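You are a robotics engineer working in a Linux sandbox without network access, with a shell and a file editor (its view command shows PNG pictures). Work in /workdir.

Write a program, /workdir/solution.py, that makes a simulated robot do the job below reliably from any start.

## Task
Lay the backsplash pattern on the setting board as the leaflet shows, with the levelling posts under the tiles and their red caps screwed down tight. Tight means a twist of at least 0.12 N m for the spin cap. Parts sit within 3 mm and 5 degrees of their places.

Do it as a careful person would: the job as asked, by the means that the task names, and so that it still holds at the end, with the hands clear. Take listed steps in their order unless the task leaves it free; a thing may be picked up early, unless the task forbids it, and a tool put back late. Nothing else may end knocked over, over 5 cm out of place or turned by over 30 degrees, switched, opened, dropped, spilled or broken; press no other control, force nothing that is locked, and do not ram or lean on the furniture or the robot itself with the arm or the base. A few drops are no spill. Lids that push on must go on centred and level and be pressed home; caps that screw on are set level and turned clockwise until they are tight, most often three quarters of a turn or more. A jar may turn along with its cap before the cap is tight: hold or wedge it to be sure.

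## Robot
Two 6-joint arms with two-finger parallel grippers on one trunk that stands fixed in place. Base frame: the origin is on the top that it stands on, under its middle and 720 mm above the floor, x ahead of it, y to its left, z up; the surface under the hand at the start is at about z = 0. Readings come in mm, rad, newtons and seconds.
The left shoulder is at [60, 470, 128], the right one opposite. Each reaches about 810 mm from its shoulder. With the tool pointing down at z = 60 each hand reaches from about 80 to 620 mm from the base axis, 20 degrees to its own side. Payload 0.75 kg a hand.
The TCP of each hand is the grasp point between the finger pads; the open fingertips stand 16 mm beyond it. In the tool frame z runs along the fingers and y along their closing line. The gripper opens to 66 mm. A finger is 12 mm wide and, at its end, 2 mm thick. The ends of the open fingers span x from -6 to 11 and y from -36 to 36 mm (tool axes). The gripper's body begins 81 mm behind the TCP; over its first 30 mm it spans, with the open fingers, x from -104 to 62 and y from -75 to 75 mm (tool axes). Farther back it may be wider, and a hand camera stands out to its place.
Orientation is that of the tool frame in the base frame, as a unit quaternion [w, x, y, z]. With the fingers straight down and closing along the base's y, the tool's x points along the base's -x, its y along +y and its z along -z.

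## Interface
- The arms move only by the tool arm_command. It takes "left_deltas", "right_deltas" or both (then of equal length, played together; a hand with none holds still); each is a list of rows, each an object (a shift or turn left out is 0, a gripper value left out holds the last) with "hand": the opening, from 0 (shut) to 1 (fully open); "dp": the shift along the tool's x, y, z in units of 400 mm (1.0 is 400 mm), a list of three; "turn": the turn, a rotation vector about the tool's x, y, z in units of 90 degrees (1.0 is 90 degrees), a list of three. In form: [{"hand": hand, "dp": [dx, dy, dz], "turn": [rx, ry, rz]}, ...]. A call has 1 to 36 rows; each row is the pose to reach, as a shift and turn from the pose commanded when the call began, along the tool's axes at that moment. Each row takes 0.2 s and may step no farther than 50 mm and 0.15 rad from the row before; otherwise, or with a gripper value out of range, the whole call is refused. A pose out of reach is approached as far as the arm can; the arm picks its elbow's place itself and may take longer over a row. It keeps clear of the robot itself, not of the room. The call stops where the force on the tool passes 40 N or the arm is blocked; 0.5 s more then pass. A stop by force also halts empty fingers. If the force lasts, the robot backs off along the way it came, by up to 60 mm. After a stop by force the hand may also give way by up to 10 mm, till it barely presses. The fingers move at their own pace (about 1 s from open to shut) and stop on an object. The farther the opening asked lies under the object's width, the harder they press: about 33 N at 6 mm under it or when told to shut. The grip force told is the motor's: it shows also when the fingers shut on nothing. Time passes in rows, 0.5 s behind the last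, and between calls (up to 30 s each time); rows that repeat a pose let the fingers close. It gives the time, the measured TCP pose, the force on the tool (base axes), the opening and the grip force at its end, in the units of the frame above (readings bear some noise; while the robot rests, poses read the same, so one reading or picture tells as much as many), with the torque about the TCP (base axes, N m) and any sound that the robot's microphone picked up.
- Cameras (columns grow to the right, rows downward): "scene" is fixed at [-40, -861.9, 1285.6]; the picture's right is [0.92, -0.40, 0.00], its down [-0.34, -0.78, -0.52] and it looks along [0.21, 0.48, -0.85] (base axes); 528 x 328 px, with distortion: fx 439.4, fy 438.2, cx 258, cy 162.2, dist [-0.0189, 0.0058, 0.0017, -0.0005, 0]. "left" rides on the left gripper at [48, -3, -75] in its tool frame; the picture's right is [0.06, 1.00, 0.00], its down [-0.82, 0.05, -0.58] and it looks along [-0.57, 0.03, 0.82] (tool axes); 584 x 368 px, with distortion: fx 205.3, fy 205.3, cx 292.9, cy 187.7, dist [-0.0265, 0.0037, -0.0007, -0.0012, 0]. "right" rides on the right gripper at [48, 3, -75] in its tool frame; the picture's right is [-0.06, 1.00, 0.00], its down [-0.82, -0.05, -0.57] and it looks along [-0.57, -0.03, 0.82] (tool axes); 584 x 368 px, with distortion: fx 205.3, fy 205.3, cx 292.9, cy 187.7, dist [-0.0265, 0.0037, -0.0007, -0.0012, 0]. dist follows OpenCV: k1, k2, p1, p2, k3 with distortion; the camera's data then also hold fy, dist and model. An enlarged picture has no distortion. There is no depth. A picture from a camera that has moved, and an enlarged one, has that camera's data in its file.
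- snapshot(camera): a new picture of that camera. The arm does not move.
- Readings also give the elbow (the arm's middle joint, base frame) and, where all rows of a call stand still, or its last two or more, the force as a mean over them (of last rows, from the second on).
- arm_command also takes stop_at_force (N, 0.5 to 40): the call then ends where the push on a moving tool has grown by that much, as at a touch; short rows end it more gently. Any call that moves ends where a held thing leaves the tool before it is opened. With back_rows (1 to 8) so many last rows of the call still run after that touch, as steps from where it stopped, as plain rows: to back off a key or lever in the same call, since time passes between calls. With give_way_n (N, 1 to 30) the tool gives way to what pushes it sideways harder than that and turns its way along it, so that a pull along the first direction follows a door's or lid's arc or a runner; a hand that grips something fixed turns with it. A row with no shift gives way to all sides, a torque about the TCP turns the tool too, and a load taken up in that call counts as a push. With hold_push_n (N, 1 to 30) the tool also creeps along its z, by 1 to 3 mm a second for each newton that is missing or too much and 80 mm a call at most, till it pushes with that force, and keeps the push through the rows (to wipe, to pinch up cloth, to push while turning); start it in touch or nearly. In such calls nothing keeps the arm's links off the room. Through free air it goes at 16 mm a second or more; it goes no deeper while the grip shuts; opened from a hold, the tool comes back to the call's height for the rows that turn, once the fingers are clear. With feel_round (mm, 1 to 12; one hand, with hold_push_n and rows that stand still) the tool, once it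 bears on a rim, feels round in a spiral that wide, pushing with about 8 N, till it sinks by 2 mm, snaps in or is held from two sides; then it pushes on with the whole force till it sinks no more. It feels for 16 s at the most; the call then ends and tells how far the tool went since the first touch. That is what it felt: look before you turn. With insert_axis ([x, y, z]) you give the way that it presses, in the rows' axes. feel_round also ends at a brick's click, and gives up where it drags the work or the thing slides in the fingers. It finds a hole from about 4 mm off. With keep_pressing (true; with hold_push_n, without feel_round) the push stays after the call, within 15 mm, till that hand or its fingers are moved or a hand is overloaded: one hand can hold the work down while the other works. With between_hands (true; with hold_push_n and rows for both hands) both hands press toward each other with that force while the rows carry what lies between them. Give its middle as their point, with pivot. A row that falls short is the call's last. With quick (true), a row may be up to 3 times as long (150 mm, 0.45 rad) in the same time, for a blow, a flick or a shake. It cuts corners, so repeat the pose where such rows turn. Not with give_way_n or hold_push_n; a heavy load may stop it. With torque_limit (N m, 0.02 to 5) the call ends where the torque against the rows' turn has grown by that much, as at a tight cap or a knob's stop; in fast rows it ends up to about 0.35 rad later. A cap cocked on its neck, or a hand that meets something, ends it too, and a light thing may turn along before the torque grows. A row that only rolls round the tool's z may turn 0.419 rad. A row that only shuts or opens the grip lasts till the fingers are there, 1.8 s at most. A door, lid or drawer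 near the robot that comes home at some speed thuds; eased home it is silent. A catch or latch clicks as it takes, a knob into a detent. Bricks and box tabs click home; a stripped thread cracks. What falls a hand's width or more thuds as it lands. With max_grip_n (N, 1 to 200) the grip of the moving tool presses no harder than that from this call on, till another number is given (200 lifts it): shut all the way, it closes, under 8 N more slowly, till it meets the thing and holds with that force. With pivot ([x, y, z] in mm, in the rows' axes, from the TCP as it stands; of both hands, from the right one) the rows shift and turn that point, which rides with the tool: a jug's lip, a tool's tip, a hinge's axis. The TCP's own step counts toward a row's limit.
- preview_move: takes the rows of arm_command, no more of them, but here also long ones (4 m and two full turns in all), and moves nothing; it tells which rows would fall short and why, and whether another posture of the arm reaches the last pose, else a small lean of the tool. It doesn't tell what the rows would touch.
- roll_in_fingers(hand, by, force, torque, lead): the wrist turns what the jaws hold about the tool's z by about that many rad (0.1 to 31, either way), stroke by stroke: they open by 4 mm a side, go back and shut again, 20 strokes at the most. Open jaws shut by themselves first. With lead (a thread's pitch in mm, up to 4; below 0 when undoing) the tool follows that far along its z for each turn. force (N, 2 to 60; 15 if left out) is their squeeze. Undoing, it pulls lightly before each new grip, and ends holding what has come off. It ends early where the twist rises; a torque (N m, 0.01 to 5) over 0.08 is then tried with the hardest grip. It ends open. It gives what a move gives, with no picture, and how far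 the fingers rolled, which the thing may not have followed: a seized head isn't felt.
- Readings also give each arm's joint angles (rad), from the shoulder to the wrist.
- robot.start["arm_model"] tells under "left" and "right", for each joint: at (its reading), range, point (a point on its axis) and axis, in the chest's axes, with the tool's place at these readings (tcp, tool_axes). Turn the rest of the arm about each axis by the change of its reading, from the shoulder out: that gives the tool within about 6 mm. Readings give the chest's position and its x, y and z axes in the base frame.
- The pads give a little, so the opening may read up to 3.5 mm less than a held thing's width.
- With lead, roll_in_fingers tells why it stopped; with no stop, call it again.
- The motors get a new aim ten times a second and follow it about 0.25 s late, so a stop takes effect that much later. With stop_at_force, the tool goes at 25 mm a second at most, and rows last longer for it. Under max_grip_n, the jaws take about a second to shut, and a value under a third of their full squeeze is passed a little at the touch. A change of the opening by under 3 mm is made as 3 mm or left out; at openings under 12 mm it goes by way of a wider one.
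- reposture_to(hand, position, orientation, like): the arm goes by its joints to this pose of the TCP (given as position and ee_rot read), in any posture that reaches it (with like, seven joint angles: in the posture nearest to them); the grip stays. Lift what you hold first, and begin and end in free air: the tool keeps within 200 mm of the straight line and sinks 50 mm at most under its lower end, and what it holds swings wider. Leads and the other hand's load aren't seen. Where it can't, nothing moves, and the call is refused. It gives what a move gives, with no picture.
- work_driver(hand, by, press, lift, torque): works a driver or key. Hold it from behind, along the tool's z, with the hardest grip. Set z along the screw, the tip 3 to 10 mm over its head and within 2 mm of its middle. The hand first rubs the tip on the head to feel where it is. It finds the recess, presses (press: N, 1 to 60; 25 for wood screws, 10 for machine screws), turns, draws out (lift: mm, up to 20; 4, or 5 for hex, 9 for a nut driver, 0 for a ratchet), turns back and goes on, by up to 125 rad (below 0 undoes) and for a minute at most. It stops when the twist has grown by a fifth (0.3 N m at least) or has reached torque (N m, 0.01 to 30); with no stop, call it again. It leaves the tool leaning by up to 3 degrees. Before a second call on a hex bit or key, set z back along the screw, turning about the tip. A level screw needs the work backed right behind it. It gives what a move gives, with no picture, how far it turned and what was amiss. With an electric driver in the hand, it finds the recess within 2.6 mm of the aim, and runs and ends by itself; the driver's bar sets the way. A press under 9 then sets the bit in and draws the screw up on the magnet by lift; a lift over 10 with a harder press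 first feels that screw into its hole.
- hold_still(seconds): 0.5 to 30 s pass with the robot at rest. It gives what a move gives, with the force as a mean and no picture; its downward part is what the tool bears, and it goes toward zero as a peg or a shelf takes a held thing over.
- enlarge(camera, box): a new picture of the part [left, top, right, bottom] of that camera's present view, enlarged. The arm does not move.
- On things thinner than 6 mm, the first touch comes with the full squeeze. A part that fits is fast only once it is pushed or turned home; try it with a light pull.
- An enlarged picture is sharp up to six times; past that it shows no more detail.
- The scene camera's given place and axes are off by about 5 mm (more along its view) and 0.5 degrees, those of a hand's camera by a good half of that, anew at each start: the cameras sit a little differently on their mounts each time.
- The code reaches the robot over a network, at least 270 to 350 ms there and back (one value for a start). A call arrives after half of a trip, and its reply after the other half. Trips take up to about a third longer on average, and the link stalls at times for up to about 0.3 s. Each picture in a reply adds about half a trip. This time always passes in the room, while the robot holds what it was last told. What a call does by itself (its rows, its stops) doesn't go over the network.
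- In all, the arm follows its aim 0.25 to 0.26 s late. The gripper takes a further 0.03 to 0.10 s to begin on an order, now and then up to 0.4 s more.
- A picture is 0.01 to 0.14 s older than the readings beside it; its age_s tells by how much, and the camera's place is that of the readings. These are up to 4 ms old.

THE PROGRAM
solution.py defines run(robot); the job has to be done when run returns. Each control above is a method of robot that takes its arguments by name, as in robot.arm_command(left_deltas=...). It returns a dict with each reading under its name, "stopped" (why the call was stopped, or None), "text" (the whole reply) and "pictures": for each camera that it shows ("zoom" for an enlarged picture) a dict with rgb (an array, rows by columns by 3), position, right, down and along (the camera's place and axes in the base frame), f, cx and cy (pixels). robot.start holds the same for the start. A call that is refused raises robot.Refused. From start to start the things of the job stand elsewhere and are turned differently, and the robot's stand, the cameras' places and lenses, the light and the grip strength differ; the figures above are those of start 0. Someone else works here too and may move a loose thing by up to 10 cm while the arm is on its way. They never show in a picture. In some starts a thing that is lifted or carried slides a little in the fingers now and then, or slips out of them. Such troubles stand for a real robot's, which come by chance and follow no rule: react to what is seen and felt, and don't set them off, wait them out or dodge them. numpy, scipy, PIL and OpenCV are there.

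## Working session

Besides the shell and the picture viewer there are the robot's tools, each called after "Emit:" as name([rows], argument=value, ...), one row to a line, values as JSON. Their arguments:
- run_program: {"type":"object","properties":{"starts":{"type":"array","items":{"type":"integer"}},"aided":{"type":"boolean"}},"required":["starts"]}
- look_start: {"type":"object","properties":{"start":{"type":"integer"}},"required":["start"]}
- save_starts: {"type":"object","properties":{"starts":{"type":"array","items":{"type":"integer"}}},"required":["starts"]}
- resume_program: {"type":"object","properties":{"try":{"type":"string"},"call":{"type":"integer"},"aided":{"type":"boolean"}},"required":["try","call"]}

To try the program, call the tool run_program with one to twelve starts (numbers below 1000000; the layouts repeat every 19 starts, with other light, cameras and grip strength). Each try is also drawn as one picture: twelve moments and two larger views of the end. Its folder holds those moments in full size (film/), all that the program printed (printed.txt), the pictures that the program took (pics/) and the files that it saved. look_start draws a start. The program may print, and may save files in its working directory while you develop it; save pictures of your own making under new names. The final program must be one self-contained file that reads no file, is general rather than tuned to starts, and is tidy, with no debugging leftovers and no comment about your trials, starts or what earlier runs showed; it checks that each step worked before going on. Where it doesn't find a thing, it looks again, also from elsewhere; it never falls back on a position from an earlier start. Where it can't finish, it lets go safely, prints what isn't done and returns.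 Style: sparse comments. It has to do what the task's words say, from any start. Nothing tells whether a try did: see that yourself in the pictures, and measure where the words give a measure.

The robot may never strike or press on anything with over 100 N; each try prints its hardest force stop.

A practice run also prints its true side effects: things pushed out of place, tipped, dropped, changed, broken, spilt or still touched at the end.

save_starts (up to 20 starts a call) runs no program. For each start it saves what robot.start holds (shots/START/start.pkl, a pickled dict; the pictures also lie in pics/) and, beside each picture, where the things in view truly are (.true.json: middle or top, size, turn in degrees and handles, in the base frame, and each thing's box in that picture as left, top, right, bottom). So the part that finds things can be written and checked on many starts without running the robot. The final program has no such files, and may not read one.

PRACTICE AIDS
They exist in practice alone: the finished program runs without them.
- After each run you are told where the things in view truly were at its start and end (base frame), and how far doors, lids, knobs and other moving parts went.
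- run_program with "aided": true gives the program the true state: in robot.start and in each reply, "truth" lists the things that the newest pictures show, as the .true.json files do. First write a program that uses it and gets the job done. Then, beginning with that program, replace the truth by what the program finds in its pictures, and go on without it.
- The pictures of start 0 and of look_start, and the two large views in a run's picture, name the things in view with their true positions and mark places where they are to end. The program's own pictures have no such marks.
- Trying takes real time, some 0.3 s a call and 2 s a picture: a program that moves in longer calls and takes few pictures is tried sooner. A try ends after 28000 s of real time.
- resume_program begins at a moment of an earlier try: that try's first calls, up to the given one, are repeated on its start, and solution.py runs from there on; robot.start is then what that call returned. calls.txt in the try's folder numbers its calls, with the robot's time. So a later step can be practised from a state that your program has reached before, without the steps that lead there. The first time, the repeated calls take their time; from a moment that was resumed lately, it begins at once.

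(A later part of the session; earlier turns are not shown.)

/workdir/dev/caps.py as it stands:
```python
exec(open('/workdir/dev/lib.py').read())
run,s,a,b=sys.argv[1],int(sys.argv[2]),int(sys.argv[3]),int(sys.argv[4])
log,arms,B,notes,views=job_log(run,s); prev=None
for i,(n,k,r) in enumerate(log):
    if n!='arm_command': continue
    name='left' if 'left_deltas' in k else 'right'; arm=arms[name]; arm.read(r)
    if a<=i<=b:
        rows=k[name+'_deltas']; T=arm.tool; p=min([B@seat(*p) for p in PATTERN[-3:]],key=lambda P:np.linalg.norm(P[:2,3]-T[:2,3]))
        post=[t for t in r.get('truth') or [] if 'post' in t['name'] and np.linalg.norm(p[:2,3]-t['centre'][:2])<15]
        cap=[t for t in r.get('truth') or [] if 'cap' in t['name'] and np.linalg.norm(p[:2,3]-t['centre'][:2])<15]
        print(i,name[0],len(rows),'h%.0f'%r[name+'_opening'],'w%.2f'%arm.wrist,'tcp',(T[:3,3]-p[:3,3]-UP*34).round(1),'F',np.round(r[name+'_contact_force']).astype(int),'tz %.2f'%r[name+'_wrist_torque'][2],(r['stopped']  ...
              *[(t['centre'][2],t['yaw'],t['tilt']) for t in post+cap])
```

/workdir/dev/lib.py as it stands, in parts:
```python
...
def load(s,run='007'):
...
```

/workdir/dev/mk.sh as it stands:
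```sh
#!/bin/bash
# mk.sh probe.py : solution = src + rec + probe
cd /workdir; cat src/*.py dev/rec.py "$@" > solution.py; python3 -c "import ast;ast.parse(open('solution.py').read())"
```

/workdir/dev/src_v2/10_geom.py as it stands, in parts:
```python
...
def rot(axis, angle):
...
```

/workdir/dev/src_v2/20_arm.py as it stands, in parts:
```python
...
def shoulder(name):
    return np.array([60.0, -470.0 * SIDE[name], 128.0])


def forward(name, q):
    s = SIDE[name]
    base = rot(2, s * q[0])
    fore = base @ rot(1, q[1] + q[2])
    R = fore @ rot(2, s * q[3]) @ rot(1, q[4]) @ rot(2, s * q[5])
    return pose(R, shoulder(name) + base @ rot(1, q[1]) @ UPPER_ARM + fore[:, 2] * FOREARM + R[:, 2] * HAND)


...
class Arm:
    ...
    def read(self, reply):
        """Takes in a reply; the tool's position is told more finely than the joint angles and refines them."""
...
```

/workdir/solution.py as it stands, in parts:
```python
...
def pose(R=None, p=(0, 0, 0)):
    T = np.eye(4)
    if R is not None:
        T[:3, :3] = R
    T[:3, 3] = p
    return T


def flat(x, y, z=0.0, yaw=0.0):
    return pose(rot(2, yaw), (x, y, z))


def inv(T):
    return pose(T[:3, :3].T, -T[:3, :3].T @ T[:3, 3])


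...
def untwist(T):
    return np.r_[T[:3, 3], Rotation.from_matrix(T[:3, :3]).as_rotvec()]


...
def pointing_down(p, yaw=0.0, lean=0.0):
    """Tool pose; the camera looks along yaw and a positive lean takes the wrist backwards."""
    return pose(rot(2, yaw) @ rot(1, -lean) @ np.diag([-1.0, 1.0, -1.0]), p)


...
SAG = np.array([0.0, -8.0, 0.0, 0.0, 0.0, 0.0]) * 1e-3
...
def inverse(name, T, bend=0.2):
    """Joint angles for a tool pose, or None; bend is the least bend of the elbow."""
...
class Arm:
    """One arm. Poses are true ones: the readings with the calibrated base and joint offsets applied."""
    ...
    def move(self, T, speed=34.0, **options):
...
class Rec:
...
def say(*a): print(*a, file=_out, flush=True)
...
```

```bash
cd /workdir; ls runs/014_start13 | head -40
```

```text
calls.txt
film
film.png
log.pkl
out.txt
pics
printed.txt
solution.py
state0.pkl
state1.pkl
state10.pkl
state11.pkl
state12.pkl
state13.pkl
state14.pkl
state15.pkl
state16.pkl
state17.pkl
state2.pkl
state3.pkl
state4.pkl
state5.pkl
state6.pkl
state7.pkl
state8.pkl
state9.pkl
```

```bash
cd /workdir && python3 dev/caps.py 014 13 700 760; python3 dev/caps.py 014 13 860 900
```

```text
701 l 7 h42 w-2.55 tcp [-0.1 -0.2 47. ] F [ 5 -8 -3] tz 0.02  (37.0, -90.0, 0)
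702 l 9 h42 w-2.54 tcp [ 0.2 -0.9 -0.6] F [ 2 -5  3] tz -0.06  (37.0, -90.0, 0)
703 l 2 h42 w-2.54 tcp [-1.3  1.5 -0.8] F [-3  4 -2] tz 0.03  (37.0, -90.0, 0)
704 l 2 h42 w-2.54 tcp [ 0.6 -1.3 -0.8] F [ 3 -3  0] tz -0.05  (37.0, -90.0, 0)
705 l 2 h42 w-2.54 tcp [-0.2 -0.1 -0.6] F [ 3 -4 -2] tz 0.01  (37.0, -90.0, 0)
706 l 1 h25 w-2.54 tcp [-0.3  0.  -0.6] F [  6 -10   0] tz -0.03  (37.0, -90.0, 0)
707 l 5 h25 w-2.55 tcp [-0.2 -0.2 -1. ] F [ 4 -7  9] tz -0.03  (37.0, -90.0, 0)
708 l 35 h25 w2.64 tcp [-0.3  0.3 -2.6] F [-4  7  1] tz 0.08  (37.0, -92.0, 0)
709 l 1 h42 w2.65 tcp [-0.4  0.4 -3.8] F [-4  6  1] tz 0.06  (37.0, -92.0, 0)
710 l 12 h42 w-2.06 tcp [-0.4  0.6 -4.3] F [ 0 -2  3] tz -0.02  (37.0, -92.0, 0)
711 l 4 h42 w-2.05 tcp [-1.6  0.2 -1.9] F [ 0 -1 -6] tz 0.01  (37.0, -92.0, 0)
712 l 2 h42 w-2.05 tcp [ 1.5 -0.3  1.7] F [ 0  1 -3] tz 0.04  (37.0, -92.0, 0)
713 l 2 h42 w-2.05 tcp [-1.5  1.6 -2.4] F [  5 -10   1] tz -0.03  (37.0, -92.0, 0)
714 l 2 h42 w-2.05 tcp [ 1.2 -0.7  1.6] F [-6  8 -2] tz 0.04  (37.0, -92.0, 0)
715 l 1 h25 w-2.05 tcp [ 1.3 -0.9  1.7] F [-2  2  0] tz 0.01  (37.0, -90.0, 1)
716 l 5 h25 w-2.05 tcp [ 0.5 -1.   0.8] F [ 3 -6 13] tz -0.09  (37.0, -90.0, 0)
717 l 32 h25 w2.69 tcp [ 0.7 -0.4 -0.9] F [ 2 -4  9] tz -0.04  (37.0, -91.0, 0)
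718 l 1 h42 w2.70 tcp [-0.2  1.3 -4. ] F [1 0 4] tz 0.01  (37.0, -91.0, 0)
719 l 12 h42 w-2.00 tcp [-1.1  1.9 -6.6] F [ 1 -2  4] tz -0.09  (37.0, -91.0, 0)
720 l 4 h42 w-2.01 tcp [-0.9  3.1 -6.5] F [ 1 -2 -6] tz 0.09  (37.0, -91.0, 0)
721 l 2 h42 w-2.01 tcp [-0.9 -0.2 -2.1] F [ 1 -2 -7] tz 0.02  (37.0, -91.0, 0)
722 l 2 h42 w-2.01 tcp [ 0.   0.3 -1.3] F [ 4 -5 -6] tz 0.08  (37.0, -91.0, 0)
723 l 1 h25 w-2.01 tcp [ 0.7  0.5 -0.6] F [ 4 -6  1] tz 0.05  (37.0, -91.0, 0)
724 l 5 h25 w-2.01 tcp [ 0.8  0.2 -1.1] F [ 3 -5  8] tz -0.03  (37.0, -91.0, 0)
725 l 32 h25 w2.69 tcp [-0.2 -0.1 -2.9] F [-1  4  5] tz 0.00  (37.0, -91.0, 0)
726 l 1 h42 w2.70 tcp [-0.1 -0.2 -3. ] F [-1  1  2] tz -0.03  (37.0, -91.0, 0)
727 l 12 h42 w-2.00 tcp [-0.2 -0.1 -4. ] F [-1  2  2] tz 0.01  (37.0, -91.0, 0)
728 l 4 h42 w-2.00 tcp [-0.  -0.5 -2.1] F [ 4 -5 -6] tz 0.02  (37.0, -91.0, 0)
729 l 2 h42 w-2.00 tcp [-0.5  0.5 -0.1] F [-1  2 -5] tz -0.03  (37.0, -91.0, 0)
730 l 2 h42 w-2.00 tcp [-0.1 -0.3  0.5] F [-2  2 -3] tz -0.02  (37.0, -91.0, 0)
731 l 1 h25 w-2.00 tcp [ 0.1 -0.8  1. ] F [-2  5  0] tz -0.01  (37.0, -91.0, 0)
732 l 5 h25 w-2.01 tcp [ 0.4 -1.1  0.4] F [ 4 -6 11] tz -0.04  (37.0, -91.0, 0)
733 l 32 h23 w2.68 tcp [ 1.  -0.4 -1.9] F [ 4 -6  7] tz 0.14  (37.0, -92.0, 0)
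734 l 1 h42 w2.70 tcp [ 0.9 -0.3 -2.1] F [-1  2  2] tz 0.04  (37.0, -92.0, 0)
735 l 12 h42 w-2.00 tcp [ 0.9  0.4 -3.9] F [-2  2  1] tz -0.04  (37.0, -92.0, 0)
736 l 4 h42 w-2.00 tcp [-0.   0.2 -2.1] F [ 2  0 -6] tz 0.07  (37.0, -92.0, 0)
737 l 2 h42 w-2.00 tcp [-0.3  0.6 -1.4] F [ 0  1 -7] tz 0.05  (37.0, -92.0, 0)
738 l 1 h23 w-2.00 tcp [ 0.3  0.1 -0.6] F [-3  4 -2] tz 0.03  (38.0, -92.0, 0)
739 l 5 h23 w-2.00 tcp [ 0.2  0.1 -1.2] F [ 3 -2 10] tz -0.09  (37.0, -92.0, 0)
740 l 32 h24 w-1.92 tcp [-1.  -2.1 -1.5] F [ 1 -2  1] tz -0.11 stopped in row 3 (left (37.0, -92.0, 0)
741 l 1 h23 w-1.92 tcp [-1.1 -2.  -1.4] F [-3  3  0] tz 0.31  (37.0, -92.0, 0)
742 l 1 h23 w-1.88 tcp [-1.1 -2.1 -1.4] F [ 1 -6  1] tz 0.31  (37.0, -92.0, 0)
743 l 1 h24 w-1.82 tcp [-1.3 -2.2 -1.3] F [-3  2  0] tz 0.28  (37.0, -92.0, 0)
744 l 1 h24 w-1.77 tcp [-1.9 -2.6 -1.4] F [-3  2 -1] tz 0.28  (37.0, -92.0, 0)
745 l 1 h24 w-1.72 tcp [-2.4 -3.  -1.4] F [ 1 -5  2] tz 0.26  (37.0, -93.0, 0)
746 l 1 h24 w-1.66 tcp [-3.4 -3.5 -1.4] F [ 0 -3  1] tz 0.19  (37.0, -93.0, 0)
747 l 1 h23 w-1.61 tcp [-4.1 -3.3 -1.4] F [-2  0  0] tz 0.18  (37.0, -92.0, 0)
748 l 1 h22 w-1.55 tcp [-6.7 -4.4 -1.6] F [-2 -2  2] tz 0.03  (37.0, -92.0, 0)
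749 l 1 h20 w-1.50 tcp [-8.4 -5.5 -1.5] F [-2 -2  2] tz 0.12  (37.0, -92.0, 0)
750 l 1 h19 w-1.45 tcp [-9.2 -5.2 -1.5] F [-3  0  1] tz 0.12  (37.0, -92.0, 0)
751 l 1 h18 w-1.41 tcp [-10.3  -5.3  -1.5] F [-6  4  0] tz 0.12  (37.0, -92.0, 0)
752 l 1 h8 w-1.34 tcp [-15.1  -5.8  -2.6] F [-4 -1  5] tz 0.07  (39.0, -91.0, 2)
753 l 27 h0 w-1.16 tcp [-16.4  -7.8  -2. ] F [2 0 1] tz 0.01 stopped in row 2 (left (38.0, -92.0, 1)
754 l 1 h0 w-1.12 tcp [-16.6  -7.9  -2. ] F [ 0 -1  1] tz 0.05  (38.0, -92.0, 1)
755 l 1 h0 w-1.07 tcp [-17.1  -8.   -2.1] F [-1  1  0] tz 0.02  (38.0, -92.0, 1)
756 l 1 h0 w-1.03 tcp [-17.3  -8.1  -2.2] F [ 0 -1  0] tz 0.06  (38.0, -92.0, 0)
757 l 1 h0 w-0.97 tcp [-17.6  -8.1  -2.2] F [-1  1  0] tz 0.03  (38.0, -92.0, 0)
758 l 1 h0 w-0.92 tcp [-17.9  -8.3  -2.1] F [ 0 -1  0] tz 0.02  (37.0, -92.0, 0)
759 l 1 h0 w-0.88 tcp [-18.1  -8.4  -2.1] F [ 1 -2  1] tz 0.11  (37.0, -92.0, 0)
760 l 1 h0 w-0.82 tcp [-18.2  -8.5  -2. ] F [ 0 -1  0] tz 0.02  (37.0, -92.0, 0)
860 r 25 h66 w-2.24 tcp [ 0.9  0.1 38.5] F [ 7 10  1] tz 0.00  (37.0, 90.0, 0) (54.0, -101.0, 0)
863 r 4 h42 w-2.16 tcp [-0.4 -0.5 47.4] F [-1 -2 -6] tz 0.04  (37.0, 90.0, 0) (54.0, -101.0, 0)
864 r 9 h42 w-2.15 tcp [0.5 1.1 0.3] F [2 2 5] tz 0.01  (37.0, 90.0, 0) (54.0, -101.0, 0)
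865 r 2 h42 w-2.16 tcp [-0.1  0.2 -1.4] F [ 8 13 -1] tz -0.03  (37.0, 90.0, 0) (54.0, -101.0, 0)
866 r 1 h25 w-2.16 tcp [ 0.   0.1 -1. ] F [ 9 12  0] tz -0.06  (37.0, 90.0, 0) (55.0, -101.0, 0)
867 r 4 h25 w-2.16 tcp [ 0.3  0.4 -1.2] F [ 4  5 10] tz -0.02  (37.0, 90.0, 0) (54.0, -101.0, 0)
868 r 33 h24 w2.69 tcp [ 0.  -0.6 -2.6] F [-2 -3  2] tz 0.07  (37.0, 88.0, 0) (53.0, -21.0, 0)
869 r 1 h42 w2.70 tcp [ 0.  -0.6 -2.6] F [0 0 0] tz -0.01  (37.0, 88.0, 0) (53.0, -21.0, 0)
870 r 12 h42 w-2.00 tcp [-0.4  0.1 -3.8] F [1 2 2] tz -0.04  (37.0, 88.0, 0) (53.0, -21.0, 0)
871 r 4 h42 w-2.00 tcp [-1.  -1.7 -4. ] F [-5 -5 -3] tz 0.06  (37.0, 88.0, 0) (53.0, -21.0, 0)
872 r 2 h42 w-1.99 tcp [ 0.1 -0.1  1.6] F [-4 -8 -2] tz 0.00  (37.0, 88.0, 0) (53.0, -21.0, 0)
873 r 2 h42 w-2.00 tcp [0.7 0.5 0.6] F [2 3 3] tz -0.04  (37.0, 88.0, 0) (53.0, -21.0, 0)
874 r 2 h42 w-2.00 tcp [ 0.1 -0.3 -0.9] F [3 5 3] tz -0.03  (37.0, 88.0, 0) (53.0, -21.0, 0)
875 r 1 h24 w-2.00 tcp [ 0.2 -0.4 -1.6] F [6 8 3] tz 0.03  (37.0, 88.0, 0) (53.0, -22.0, 0)
876 r 4 h24 w-2.00 tcp [ 1.1 -0.  -1.9] F [2 2 9] tz 0.01  (37.0, 88.0, 0) (53.0, -26.0, 0)
877 r 32 h23 w2.69 tcp [ 0.2  0.9 -3.8] F [-2 -5  6] tz 0.05  (37.0, 89.0, 0) (51.0, 63.0, 0)
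878 r 1 h42 w2.69 tcp [ 0.2  1.  -3.8] F [ 0 -1  0] tz -0.05  (37.0, 89.0, 0) (51.0, 63.0, 0)
879 r 12 h42 w-2.00 tcp [-0.5  0.3 -6.7] F [ 0 -2  2] tz -0.01  (37.0, 89.0, 0) (51.0, 63.0, 0)
880 r 4 h42 w-2.01 tcp [-0.2 -0.7 -4.6] F [ 0  0 -6] tz -0.01  (37.0, 89.0, 0) (51.0, 63.0, 0)
881 r 2 h42 w-2.00 tcp [ 0.8 -0.3  0.9] F [ 5  7 -4] tz -0.03  (37.0, 89.0, 0) (51.0, 63.0, 0)
882 r 2 h42 w-2.00 tcp [ 0.6 -0.1  1.2] F [ 2  2 -2] tz 0.02  (37.0, 89.0, 0) (51.0, 63.0, 0)
883 r 1 h23 w-2.00 tcp [0.4 0.1 1.4] F [2 5 0] tz 0.03  (37.0, 88.0, 0) (51.0, 62.0, 0)
884 r 5 h23 w-2.00 tcp [1.2 0.7 1.2] F [ 1 -1 14] tz 0.06  (37.0, 90.0, 0) (51.0, 62.0, 0)
885 r 32 h23 w2.69 tcp [ 0.7  0.6 -0.6] F [-2 -3  7] tz 0.04  (37.0, 90.0, 0) (50.0, 151.0, 0)
886 r 1 h42 w2.69 tcp [ 0.7  0.7 -0.6] F [-1 -1  0] tz -0.02  (37.0, 90.0, 0) (50.0, 151.0, 0)
887 r 12 h42 w-2.01 tcp [-0.6 -0.3 -6.2] F [1 0 3] tz 0.02  (37.0, 90.0, 0) (50.0, 151.0, 0)
888 r 4 h42 w-2.00 tcp [-1.4 -0.9 -4.9] F [ 4  6 -5] tz -0.02  (37.0, 90.0, 0) (50.0, 151.0, 0)
889 r 2 h42 w-2.00 tcp [ 0.4 -0.3 -0.3] F [ 0 -1 -6] tz -0.04  (37.0, 90.0, 0) (50.0, 151.0, 0)
890 r 1 h23 w-2.00 tcp [ 0.6 -0.   0.5] F [ 2  1 -1] tz 0.00  (37.0, 89.0, 0) (50.0, 151.0, 0)
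891 r 5 h23 w-2.00 tcp [0.8 0.3 0.1] F [-5 -8  9] tz -0.06  (37.0, 90.0, 0) (50.0, 151.0, 0)
892 r 32 h23 w2.48 tcp [ 0.5  0.8 -2. ] F [-1  0  0] tz -0.21 stopped in row 32 (rig (37.0, 90.0, 0) (49.0, -107.0, 0)
893 r 1 h23 w2.49 tcp [ 0.5  0.8 -2. ] F [ 0  0 -1] tz 0.17  (37.0, 90.0, 0) (49.0, -107.0, 0)
894 r 1 h23 w2.52 tcp [ 0.4  0.8 -1.9] F [0 0 0] tz 0.30  (37.0, 90.0, 0) (49.0, -109.0, 0)
895 r 1 h23 w2.57 tcp [ 0.4  1.1 -1.9] F [2 1 1] tz 0.36  (37.0, 90.0, 0) (49.0, -110.0, 0)
896 r 1 h42 w2.62 tcp [ 0.4  1.1 -2. ] F [1 0 0] tz -0.06  (37.0, 90.0, 0) (49.0, -110.0, 0)
897 r 4 h42 w1.31 tcp [ 0.9  0.8 -2. ] F [3 4 1] tz -0.06  (37.0, 90.0, 0) (49.0, -110.0, 0)
898 r 6 h42 w1.30 tcp [0.6 0.8 8. ] F [ 1  2 -8] tz 0.00  (37.0, 90.0, 0) (49.0, -110.0, 0)
899 r 6 h42 w1.30 tcp [ 0.3  0.3 46.9] F [ 0  1 -7] tz 0.01  (37.0, 90.0, 0) (49.0, -110.0, 0)
900 r 1 h66 w1.30 tcp [ 0.3  0.3 47.2] F [ 0 -1  0] tz -0.02  (37.0, 90.0, 0) (49.0, -110.0, 0)
```

```bash
cd /workdir && grep -l preview dev/*.py runs/*/calls.txt | head; python3 dev/odd.py 014 2 | tail -50 | cut -c1-230; python3 dev/odd.py 014 11 | tail -40 | cut -c1-230
```

```text
dev/p9.py
runs/012_start0/calls.txt
 BLOCKED the left hand did not get where it should
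[9 call 483] 986 white [104 329] left (-8, -0.24) 8 4.0 2 24.8 to [328 -74] True
 go stopped ["left hand out of reach, approached as far as the arm can: row 2 (row 2: the arm would meet the robot's body; short by 1.0 mm and 0.105 rad)"]
 BLOCKED the left hand did not get where it should
[9 call 483] 988 white [104 329] left (-36, 0.24) 14 7.0 2 20.0 to [134 -12] False
 go stopped ["left hand out of reach, approached as far as the arm can: row 23 (row 23: the arm would meet the robot's body; short by 2.0 mm and 0.122 rad)"]
 BLOCKED the left hand did not get where it should
[9 call 483] 995 white [104 329] left (-8, -0.24) 8 4.0 2 25.4 to [328 -74] True
 go stopped ["left hand out of reach, approached as far as the arm can: row 15 (row 15: the arm would meet the robot's body; short by 2.0 mm and 0.14 rad)"]
 BLOCKED the left hand did not get where it should
[9 call 483] 1000 white [104 329] left (36, -0.12) 14 7.0 2 20.5 to [134  12] False
 pick miss [ -0.83 -0.97 -49.5 ] opening 61.8
[9 call 483] 1015 white [103 328] left (36, -0.12) 14 7.0 2 21.0 to [134  12] False
 go stopped ["left hand out of reach, approached as far as the arm can: row 26 (row 26: the arm would meet the robot's body; short by 5.0 mm and 0.157 rad)"]
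 BLOCKED the left hand did not get where it should
[9 call 483] 1023 white [103 328] left (-36, 0.48) 14 7.0 8 19.9 to [158   0] False
 pick miss [ 0.49 -0.01 -41.28] opening 61.6
[9 call 483] 1036 white [103 328] left (36, -0.36) 14 7.0 8 21.8 to [146  12] False
 pick miss [ -0.79 -0.15 -43.21] opening 61.8
[9 call 483] 1053 white [102 328] left (10, 0.24) 14 7.0 2 27.3 to [328 -74] True
 pick miss [ 2.24 2.01 -48.06] opening 61.8
[9 call 483] 1070 white [103 329] left (10, 0.24) 8 4.0 2 28.8 to [328 -74] True
 go stopped ["left hand out of reach, approached as far as the arm can: row 4 (row 4: the arm would meet the robot's body; short by 2.0 mm and 0.105 rad)"]
 BLOCKED the left hand did not get where it should
[9 call 483] 1079 white [103 329] left (-36, 0.0) 14 7.0 2 25.6 to [134 -12] False
 go stopped ["left hand out of reach, approached as far as the arm can: row 2 (row 2: the arm would meet the robot's body; short by 14.0 mm and 0.07 rad)"]
 BLOCKED the left hand did not get where it should
[9 call 483] 1082 white [103 329] left (-36, 0.6) 14 7.0 8 22.5 to [134 -12] False
 pick miss [ -0.31 0.79 -47.99] opening 62.0
[9 call 483] 1094 white [104 329] left (36, -0.36) 14 7.0 8 22.6 to [146  12] False
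 go stopped ["left hand out of reach, approached as far as the arm can: row 26 (row 26: the arm would meet the robot's body; short by 2.0 mm and 0.14 rad)"]
 BLOCKED the left hand did not get where it should
[9 call 483] 1101 white [104 329] left (-36, 0.0) 14 7.0 2 27.5 to [134 -12] False
 go stopped ["left hand out of reach, approached as far as the arm can: row 1 (row 1: the arm would meet the robot's body; short by 6.0 mm and 0.052 rad)"]
 go stopped ["left hand out of reach, approached as far as the arm can: row 4 (row 4: the arm would meet the robot's body; short by 5.0 mm and 0.0 rad)"]
 BLOCKED the left hand did not get where it should
[9 call 483] 1110 white [104 329] left (-8, 0.48) 14 7.0 2 27.9 to [134 -12] False
 go stopped ["left hand out of reach, approached as far as the arm can: row 5 (row 5: the arm would meet the robot's body; short by 6.0 mm and 0.14 rad)"]
 BLOCKED the left hand did not get where it should
[9 call 483] 1113 white [104 329] left (-8, -0.24) 8 4.0 2 34.0 to [328 -74] True
 go stopped ["left hand out of reach, approached as far as the arm can: row 2 (row 2: the arm would meet the robot's body; short by 2.0 mm and 0.157 rad)"]
 BLOCKED the left hand did not get where it should
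Traceback (most recent call last):
 File "solution.py", line 1722, in run
 checkpoint(job); job.put(kind, job.board @ seat(kind, x, y))
 ~~~~~~~^^^^^^^^^^^^^^^^^^^^^^^^^^^^^^^^^^^^
 File "solution.py", line 1689, in put
 raise Trouble('a %s could not be brought into its place' % KINDS[kind].name)
<run_path>.Trouble: a long tile could not be brought into its place
picks 29 end 9 call 483
===== 11 layout 11
[2 call 139] 291 post [486  78] left (0, 0.24) 14 7.0 8 1.2 to [353 -57] True
 in hand share 0.76 [ 0.87 0.02 1.76 0.02 -6.25 0. ] 2.8
 post down [-0.01 1.19 -2.43 0.36 -0.03 0.12]
 post down [-0.6 1.92 -2.47 0.44 0.2 0.03]
 post miss 5 [ 1.25 -0.06 -0.08]
 post down [ 0.74 0.54 -4.7 0.13 0.33 0.12]
 search 9 2 share 0.77 [-0.17 -3.16 1.64 -6.92 -0.37 -0.39] z 20.6
 sits False
[2 call 139] 404 post [350 -56] right (0, -0.12) 14 7.0 8 0.4 to [353 -57] True
 post miss 5 [1.72 0.16 0.95]
 post down [ 2.13 0.05 -2.73 0.16 -0.15 0.18]
[3 call 256] 496 trim [439 244] left (-20, 0.0) 14 7.0 8 0.0 to [419  61] True
 in hand share 0.79 [ 0.63 0.02 -3.33 0. -2.95 -0.2 ] 17.1
[11 call 509] 1020 white [ 195 -414] right (-36, 0.24) 14 7.0 8 15.4 to [134  12] False
 pick miss [ 1.39 -0.51 -29.67] opening 61.9
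[11 call 509] 1039 white [ 195 -413] right (36, -0.12) 14 7.0 8 15.6 to [134 -12] False
 pick miss [ 0.3 -0.89 -27.94] opening 61.9
[11 call 509] 1058 white [ 195 -413] right (-8, -0.24) 8 4.0 2 25.0 to [275  76] True
 go stopped ["right hand out of reach, approached as far as the arm can: row 3 (row 3: the arm would meet the robot's body; short by 14.0 mm and 0.035 rad)"]
 BLOCKED the right hand did not get where it should
[11 call 509] 1060 white [ 195 -413] right (-36, 0.0) 14 7.0 8 20.1 to [134   0] False
 pick miss [ 0.46 1.16 -45.21] opening 61.9
[11 call 509] 1078 white [ 195 -413] right (-8, -0.12) 8 4.0 2 26.9 to [275  76] True
 go stopped ["right hand out of reach, approached as far as the arm can: row 3 (row 3: the arm would meet the robot's body; short by 11.0 mm and 0.017 rad)"]
 BLOCKED the right hand did not get where it should
[11 call 509] 1080 white [ 195 -413] right (36, -0.36) 14 7.0 8 19.2 to [146 -12] False
 pick miss [ 0.83 -0.36 -11.08] opening 61.9
[11 call 509] 1100 white [ 195 -413] right (-36, 0.48) 14 7.0 8 20.1 to [134  12] False
picks 26 end 17 call 875
```

```bash
cd /workdir && cat dev/p9.py; cat runs/012_start0/out.txt | head -30 | cut -c1-400; python3 - <<'E'
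import pickle
log=pickle.load(open('/workdir/runs/012_start0/log.pkl','rb'))
n=0
for name,k,r in log:
    if name=='preview_move':
        print({a:(b if a!='pictures' else None) for a,b in r.items()}); n+=1
        if n>1: break
E
```

```text
def run(robot):
    robot = Rec(robot)
    try:
        arm = Arm(robot, 'right'); rng = np.random.default_rng(1); out = []
        arm.move(pointing_down((370, -470, 150), 0, 0))
        here = forward('right', arm.q + arm.lag + SAG)
        while len(out) < 420:
            r, a = rng.uniform(125, 240), rng.uniform(-0.5, 0.5)
            T = pointing_down((60 + r * np.cos(a), -470 + r * np.sin(a), rng.choice([20, 66, 110, 170])), rng.uniform(-2.7, 2.7), rng.choice(LEANS))
            q = inverse('right', T)
            if q is None or not 0.35 < q[4] < 2.14 or abs(q[5]) > 2.9 or q[1] < -1.5: continue
            step = untwist(inv(here) @ T)
            rep = robot.preview_move(right_deltas=[{'dp': (step[:3] / 400).tolist(), 'turn': (step[3:] / (np.pi / 2)).tolist()}])
            out.append((q, rep['text']))
        _pk.dump(out, open('prev.pkl', 'wb'))
    except Exception as e:
        say(_tb.format_exc()); print('FAIL', repr(e)[:200])Traceback (most recent call last):
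  File "<stdin>", line 2, in <module>
FileNotFoundError: [Errno 2] No such file or directory: '/workdir/runs/012_start0/log.pkl'
```

View /workdir/runs/014_start2/film.png

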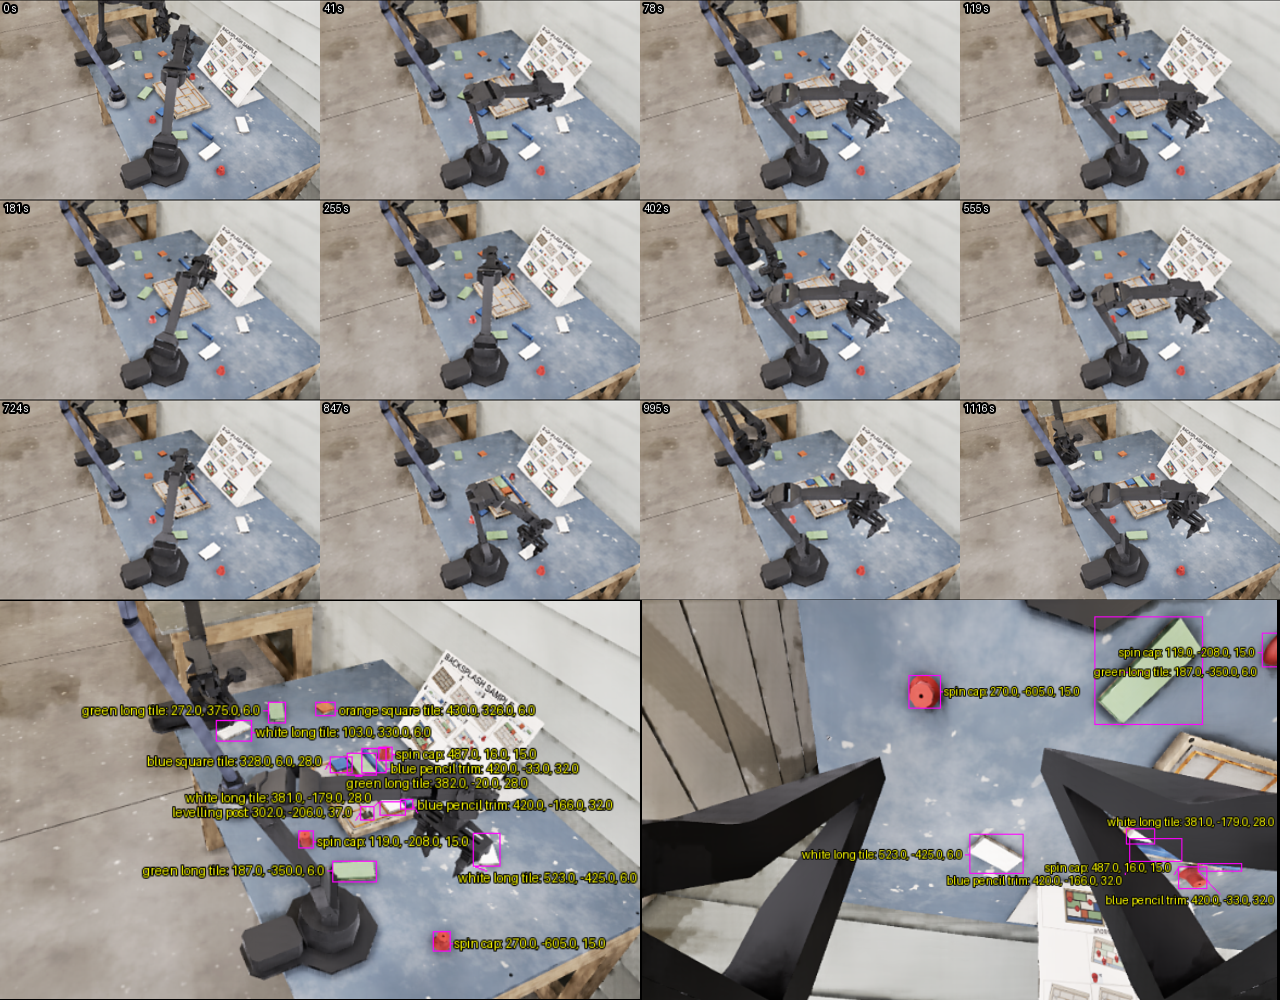

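```bash
cd /workdir && python3 - <<'E'
exec(open('/workdir/dev/lib.py').read())
import collections,re
D=pickle.load(open('runs/012_start0/prev.pkl','rb'))
print(collections.Counter(re.sub(r'[\d.]+','#',t)[:200] for q,t in D).most_common(8))
print([t for q,t in D if 'body' in t][:2])
rows=[]
for q,t in D:
    T=forward('right',q); p=T[:3,3]-shoulder('right'); r=np.hypot(*p[:2]); a=np.arctan2(p[1],p[0])
    L=rot(2,-a)@T[:3,:3]
    rows.append((T[2,3],r,a,np.degrees(np.arctan2(-L[1,0],-L[0,0])),np.degrees(np.arcsin(L[0,2])),np.degrees(np.arcsin(L[1,2])),q[1],q[2],q[4],'body' in t))
rows=np.array(rows)
for z in (20,66,110,170):
    R=rows[np.abs(rows[:,0]-z)<1]; R=R[np.argsort(R[:,1])]
    print(z,len(R),'ok min r',R[R[:,-1]==0][:8,1].round(),'bad max r',R[R[:,-1]==1][-8:,1].round())
R=rows[np.abs(rows[:,0]-20)<1]; R=R[np.argsort(R[:,1])]
print(R.round(2)[:70])
E
```

```text
[('every row is in reach', 364), ("right hand would fall short: row # (row #: the arm would meet the robot's body; short by # mm and # rad; no clear posture reaches the last pose from here)", 23), ("right hand would fall short: row # (row #: the arm would meet the robot's body; short by # mm and # rad; no clear posture reaches the last pose from here; it does with the tool turned by [-#, #, #] ra", 13), ("right hand would fall short: row # (row #: the arm would meet the robot's body; short by # mm and # rad; no clear posture reaches the last pose from here; it does with the tool turned by [#, #, #] rad", 10), ("right hand would fall short: row # (row #: the arm would meet the robot's body; short by # mm and # rad; no clear posture reaches the last pose from here; it does with the tool turned by [-#, #, -#] r", 7), ("right hand would fall short: row # (row #: the arm would meet the robot's body; short by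 # mm and # rad; no clear posture reaches the last pose from here; it does with the tool turned by [#, #, -#] ra", 3)]
["right hand would fall short: row 1 (row 1: the arm would meet the robot's body; short by 24.0 mm and 0.244 rad; no clear posture reaches the last pose from here; it does with the tool turned by [0.244, 0.436, 0.122] rad about the base axes)", "right hand would fall short: row 1 (row 1: the arm would meet the robot's body; short by 37.0 mm and 0.262 rad; no clear posture reaches the last pose from here)"]
20 104 ok min r [148. 163. 165. 167. 173. 174. 175. 175.] bad max r [168. 170. 171. 171. 173. 187. 196. 198.]
66 89 ok min r [134. 145. 146. 147. 151. 151. 152. 157.] bad max r [143. 143. 145. 148. 153. 154. 158. 158.]
110 104 ok min r [126. 127. 130. 131. 132. 133. 133. 134.] bad max r []
170 123 ok min r [126. 126. 128. 129. 130. 131. 132. 135.] bad max r []
[[  20.    127.28   -0.42   -2.45    6.87   -0.29   -0.64    2.88    0.79    1.  ]
 [  20.    129.06   -0.46  140.59    0.      0.     -0.51    2.81    0.85    1.  ]
 [  20.    129.81   -0.39  -54.13   -8.01   11.11   -0.35    2.72    0.96    1.  ]
 [  20.    133.32    0.16   16.32   -0.     -0.     -0.49    2.8     0.84    1.  ]
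 [  20.    133.56   -0.43  128.04    0.     -0.     -0.49    2.8     0.84    1.  ]
 [  20.    138.58   -0.14   38.8     0.     -0.     -0.47    2.78    0.83    1.  ]
 [  20.    138.82   -0.48 -114.36   -8.36  -18.72   -0.25    2.68    1.      1.  ]
 [  20.    139.09    0.47   76.35   -4.77  -20.02   -0.29    2.71    0.97    1.  ]
 [  20.    139.88    0.37   88.11    0.45   13.74   -0.41    2.77    0.88    1.  ]
 [  20.    141.9     0.3   -24.83    6.24   -2.88   -0.55    2.84    0.75    1.  ]
 [  20.    142.01    0.32   70.51   -6.75  -19.4    -0.26    2.68    0.98    1.  ]
 [  20.    142.02    0.13  -58.64    3.57   -5.87   -0.5     2.81    0.79    1.  ]
 [  20.    142.4    -0.45  -62.08    6.39  -12.12   -0.5     2.83    0.81    1.  ]
 [  20.    142.87   -0.06  104.93   -3.51   13.28   -0.35    2.72    0.91    1.  ]
 [  20.    148.02   -0.24  146.99  -22.78   14.57   -0.06    2.52    1.14    0.  ]
 [  20.    148.47   -0.2   103.8     3.25  -13.35   -0.42    2.77    0.83    1.  ]
 [  20.    149.08    0.29  102.96    3.05  -13.39   -0.41    2.77    0.83    1.  ]
 [  20.    150.14    0.42   92.56    0.     -0.     -0.42    2.75    0.81    1.  ]
 [  20.    151.02   -0.34 -109.76   -4.61  -12.93   -0.3     2.69    0.91    1.  ]
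 [  20.    151.85   -0.1  -132.86    4.67    5.03   -0.47    2.79    0.76    1.  ]
 [  20.    152.63    0.26  -88.68   -0.16    6.87   -0.39    2.74    0.82    1.  ]
 [  20.    153.78   -0.4    66.04   -5.54  -12.55   -0.28    2.67    0.92    1.  ]
 [  20.    154.57   -0.2     0.98    6.87    0.12   -0.5     2.81    0.71    1.  ]
 [  20.    154.65    0.26 -129.96   13.08   15.66   -0.49    2.85    0.76    1.  ]
 [  20.    159.3    -0.23  160.52    6.48   -2.29   -0.47    2.79    0.71    1.  ]
 [  20.    160.05   -0.46  104.77   -8.27   33.09   -0.05    2.58    1.11    1.  ]
 [  20.    160.65    0.24   72.85    9.58   32.65   -0.2     2.75    0.97    1.  ]
 [  20.    161.05   -0.41   47.79    9.19   10.14   -0.47    2.81    0.72    1.  ]
 [  20.    162.92    0.29  -30.91   -5.9     3.53   -0.28    2.65    0.88    0.  ]
 [  20.    164.74    0.17   -6.8     6.83   -0.81   -0.45    2.78    0.7     0.  ]
 [  20.    164.81   -0.38 -114.85    2.88    6.24   -0.39    2.73    0.77    1.  ]
 [  20.    167.07   -0.44 -115.     -8.56  -18.62   -0.16    2.59    0.99    0.  ]
 [  20.    167.75   -0.07   60.97   15.9    29.59   -0.26    2.8     0.91    1.  ]
 [  20.    168.14   -0.18  -88.95   -0.37   20.62   -0.24    2.67    0.91    1.  ]
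 [  20.    169.86    0.47   32.71   17.24   10.97   -0.51    2.87    0.62    1.  ]
 [  20.    170.63   -0.29   84.37    1.34   13.68   -0.31    2.69    0.83    1.  ]
 [  20.    171.15    0.32  -58.56    7.12  -11.7    -0.39    2.75    0.74    1.  ]
 [  20.    172.58    0.19   22.37   -6.36   -2.61   -0.24    2.61    0.88    0.  ]
 [  20.    173.48   -0.47  104.37   -1.7     6.66   -0.29    2.66    0.83    1.  ]
 [  20.    174.39    0.19  -45.99    4.77   -4.94   -0.38    2.73    0.72    0.  ]
 [  20.    174.53   -0.22  150.66  -17.88    9.94   -0.07    2.48    1.07    0.  ]
 [  20.    175.12   -0.32  101.47    0.     -0.     -0.32    2.67    0.79    0.  ]
 [  20.    175.32   -0.2    -0.14   -6.88    0.02   -0.23    2.6     0.89    0.  ]
 [  20.    176.57   -0.13  -84.24    0.     -0.     -0.31    2.67    0.79    0.  ]
 [  20.    179.19    0.19  121.41   -7.12   11.7    -0.18    2.58    0.92    0.  ]
 [  20.    179.2     0.24  -91.76   -0.81  -27.49   -0.13    2.61    0.97    0.  ]
 [  20.    179.21    0.37  -44.74    4.88   -4.83   -0.36    2.71    0.72    0.  ]
 [  20.    180.78   -0.05 -131.24   -4.53   -5.16   -0.23    2.6     0.86    0.  ]
 [  20.    182.11   -0.29  131.56   -9.07   10.25   -0.16    2.55    0.95    0.  ]
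 [  20.    182.76   -0.46   33.89    0.     -0.     -0.29    2.65    0.78    0.  ]
 [  20.    183.86    0.45  113.     -2.68    6.33   -0.24    2.61    0.84    0.  ]
 [  20.    184.24   -0.2     6.67    6.83    0.8    -0.37    2.72    0.67    0.  ]
 [  20.    184.98   -0.19  147.37  -11.55    7.36   -0.13    2.52    0.97    0.  ]
 [  20.    185.94   -0.06  100.35   -3.63   20.28   -0.15    2.58    0.94    0.  ]
 [  20.    186.28    0.47 -135.46  -19.22  -18.9     0.02    2.42    1.14    0.  ]
 [  20.    186.33   -0.34   -5.02   -6.85    0.6    -0.19    2.56    0.89    0.  ]
 [  20.    186.51   -0.06    3.3    20.59    1.16   -0.52    2.87    0.43    1.  ]
 [  20.    186.59   -0.04  -78.98   -2.6    13.49   -0.21    2.6     0.87    0.  ]
 [  20.    187.1     0.27   18.83  -13.     -4.4    -0.11    2.49    0.99    0.  ]
 [  20.    187.28   -0.08 -130.52  -13.23  -15.53   -0.07    2.48    1.03    0.  ]
 [  20.    187.37   -0.13  135.89  -19.36   18.75    0.03    2.41    1.14    0.  ]
 [  20.    188.61   -0.11  -79.08    3.83  -20.24   -0.22    2.65    0.84    0.  ]
 [  20.    190.81   -0.04    8.5     0.      0.     -0.26    2.62    0.78    0.  ]
 [  20.    193.98    0.15  140.08  -10.5     8.77   -0.11    2.49    0.96    0.  ]
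 [  20.    195.07    0.34   11.5     6.74    1.37   -0.33    2.69    0.67    0.  ]
 [  20.    196.21   -0.48   71.02   10.58   32.27   -0.12    2.66    0.93    1.  ]
 [  20.    197.69    0.43  -49.34   17.51  -20.51   -0.3     2.77    0.7     1.  ]
 [  20.    198.75    0.35  -94.43   -1.56  -20.56   -0.13    2.56    0.91    0.  ]
 [  20.    199.41   -0.17  -32.28   17.33  -10.84   -0.39    2.79    0.55    0.  ]
 [  20.    199.62    0.08 -143.42    0.      0.     -0.23    2.6     0.78    0.  ]]
```

```bash
cd /workdir && cat > dev/p10.py <<'E'
def run(robot):
    robot = Rec(robot)
    try:
        arm = Arm(robot, 'right'); rng = np.random.default_rng(2); out = []
        arm.move(pointing_down((370, -470, 150), 0, 0))
        here = forward('right', arm.q + arm.lag + SAG)
        while len(out) < 500:
            a = rng.uniform(-1.5, 1.5); z = rng.choice([12, 20, 20, 45, 68, 90]); hand = rng.choice([1.0, 1.0, 0.3])
            R = pointing_down((0, 0, 0), a + rng.uniform(-2.7, 2.7), rng.choice([0, 0, 0.24, -0.24, 0.48, -0.48, 0.7, -0.7])) @ pose(rot(0, rng.choice([0, 0, 0.2, -0.2])))
            Ts = [flat(60 + r * np.cos(a), -470 + r * np.sin(a), z) @ R for r in np.arange(222, 114, -3.0)]
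            qs = [inverse('right', T) for T in Ts]
            ok = [q is not None and 0.3 < q[4] < 2.14 and abs(q[5]) < 2.9 and abs(q[3]) < 1.6 and q[2] < 2.95 for q in qs] + [False]
            n = ok.index(False)
            if n < 16: continue
            rows = []
            for T in Ts[:n]:
                step = untwist(inv(here) @ T); rows.append({'hand': float(hand), 'dp': (step[:3] / 400).tolist(), 'turn': (step[3:] / (np.pi / 2)).tolist()})
            rep = robot.preview_move(right_deltas=rows)
            out.append((Ts[:n], hand, rep['text'], [k for k in rep]))
        _pk.dump(out, open('prev.pkl', 'wb'))
    except Exception as e:
        say(_tb.format_exc()); print('FAIL', repr(e)[:200])
E
cp solution.py dev/last_full.py; dev/mk.sh dev/p10.py
```

```text
(no output)
```

Emit:
run_program(starts=[0], aided=true)

```text
start 0: the program ran to its end; ended at 172 s after 501 calls; force stops 0; side effects: none; picture: runs/015_start0/film.png
truly, at the start (base frame, mm): white long tile middle [208.0, 90.0, 6.0], turned 3.0 degrees; green long tile middle [416.0, -585.0, 6.0], turned -46.0 degrees; orange square tile middle [372.0, 100.0, 6.0], turned 24.0 degrees; blue square tile middle [492.0, -167.0, 6.0], turned -179.0 degrees; white long tile middle [129.0, -240.0, 6.0], turned 169.0 degrees; green long tile middle [312.0, 246.0, 6.0], turned 124.0 degrees; green long tile middle [440.0, 339.0, 6.0], turned -163.0 degrees; orange square tile middle [530.0, 214.0, 6.0], turned 108.0 degrees; white long tile middle [347.0, -452.0, 6.0], turned -27.0 degrees; blue pencil trim middle [458.0, 190.0, 10.0], turned -89.0 degrees; blue pencil trim middle [586.0, -374.0, 10.0], turned -21.0 degrees; levelling post middle [155.0, -63.0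, 18.0], turned 93.0 degrees; levelling post middle [480.0, -23.0, 18.0], turned -26.0 degrees; levelling post middle [445.0, -370.0, 18.0], turned -120.0 degrees; spin cap middle [409.0, -304.0, 15.0], turned 54.0 degrees; spin cap middle [485.0, -290.0, 15.0], turned -26.0 degrees
truly, at the end (base frame, mm): white long tile middle [208.0, 90.0, 6.0], turned 3.0 degrees; green long tile middle [416.0, -585.0, 6.0], turned -46.0 degrees; orange square tile middle [372.0, 100.0, 6.0], turned 24.0 degrees; blue square tile middle [492.0, -167.0, 6.0], turned -179.0 degrees; white long tile middle [129.0, -240.0, 6.0], turned 169.0 degrees; green long tile middle [312.0, 246.0, 6.0], turned 124.0 degrees; green long tile middle [440.0, 339.0, 6.0], turned -163.0 degrees; orange square tile middle [530.0, 214.0, 6.0], turned 108.0 degrees; white long tile middle [347.0, -452.0, 6.0], turned -27.0 degrees; blue pencil trim middle [458.0, 190.0, 10.0], turned -89.0 degrees; blue pencil trim middle [586.0, -374.0, 10.0], turned -21.0 degrees; levelling post middle [155.0, -63.0, 18.0], turned 93.0 degrees; levelling post middle [480.0, -23.0, 18.0], turned -26.0 degrees; spin cap middle [409.0, -304.0, 15.0], turned 54.0 degrees; spin cap middle [485.0, -290.0, 15.0], turned -26.0 degrees; spin cap middle [490.0, 73.0, 15.0], turned -18.0 degrees
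```

```bash
cd /workdir && python3 - <<'E'
exec(open('/workdir/dev/lib.py').read())
import collections,re
D=pickle.load(open('runs/015_start0/prev.pkl','rb'))
print(D[0][3]); print([d[2][:500] for d in D[:3]])
print(collections.Counter(re.sub(r'-?[\d.]+','#',d[2])[:160] for d in D).most_common(12))
E
```

```text
['stopped', 'text', 'right hand would fall short', 'truth', 'pictures']
["right hand would fall short: row 12, 13, 14, 15, 16, 17, 18, 19, 20, 21, 22, 23, 24, 25, 26, 27, 28, 29, 30, 31, 32, 33, 34, 35, 36 (row 12: the arm would meet the robot's body; short by 6.0 mm and 0.0 rad; no clear posture reaches the last pose from here)", "right hand would fall short: row 22, 23, 24, 25, 26, 27, 28, 29, 30, 31, 32, 33, 34, 35, 36 (row 22: the arm would meet the robot's body; short by 4.0 mm and 0.0 rad; no clear posture reaches the last pose from here)", "right hand would fall short: row 12, 13, 14, 15, 16, 17, 18, 19, 20, 21, 22, 23, 24, 25 (row 12: the arm would meet the robot's body; short by 3.0 mm and 0.0 rad; no clear posture reaches the last pose from here; it does with the tool turned by [-0.209, 0.471, -0.087] rad about the base axes)"]
[("right hand would fall short: row #, #, #, #, #, #, #, #, #, #, #, #, #, #, #, # (row #: the arm would meet the robot's body; short by # mm and # rad; no clear p", 28), ("right hand would fall short: row #, #, #, #, #, #, #, #, #, #, #, #, # (row #: the arm would meet the robot's body; short by # mm and # rad; no clear posture re", 27), ("right hand would fall short: row #, #, #, #, #, #, #, #, #, #, #, #, #, # (row #: the arm would meet the robot's body; short by # mm and # rad; no clear posture", 25), ("right hand would fall short: row #, #, #, #, #, #, #, #, #, #, #, # (row #: the arm would meet the robot's body; short by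 # mm and # rad; no clear posture reach", 25), ("right hand would fall short: row #, #, #, #, #, #, #, #, #, # (row #: the arm would meet the robot's body; short by # mm and # rad; no clear posture reaches the", 25), ("right hand would fall short: row #, #, #, #, #, #, #, #, #, #, # (row #: the arm would meet the robot's body; short by # mm and # rad; no clear posture reaches ", 25), ("right hand would fall short: row #, #, #, #, #, #, #, #, #, #, #, #, #, #, # (row #: the arm would meet the robot's body; short by # mm and # rad; no clear post", 24), ('right hand would fall short: row #, #, #, #, #, #, #, #, #, #, #, #, #, #, #, #, #, #, #, #, #, #, #, #, #, #, #, #, #, #, #, #, #, #, #, # (row #: joint # at i', 24), ("right hand would fall short: row #, #, #, #, #, #, #, #, #, #, #, #, #, #, #, #, #, #, #, #, # (row #: the arm would meet the robot's body; short by # mm and # ", 23), ("right hand would fall short: row #, #, #, #, #, #, #, #, #, #, #, #, #, #, #, #, #, # (row #: the arm would meet the robot's body; short by # mm and # rad; no c", 23), ("right hand would fall short: row #, #, #, #, #, #, #, #, #, #, #, #, #, #, #, #, #, #, # (row #: the arm would meet the robot's body; short by # mm and # rad; n", 21), ("right hand would fall short: row #, #, #, #, #, #, #, #, # (row #: the arm would meet the robot's body; short by # mm and # rad; no clear posture reaches the la", 21)]
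```

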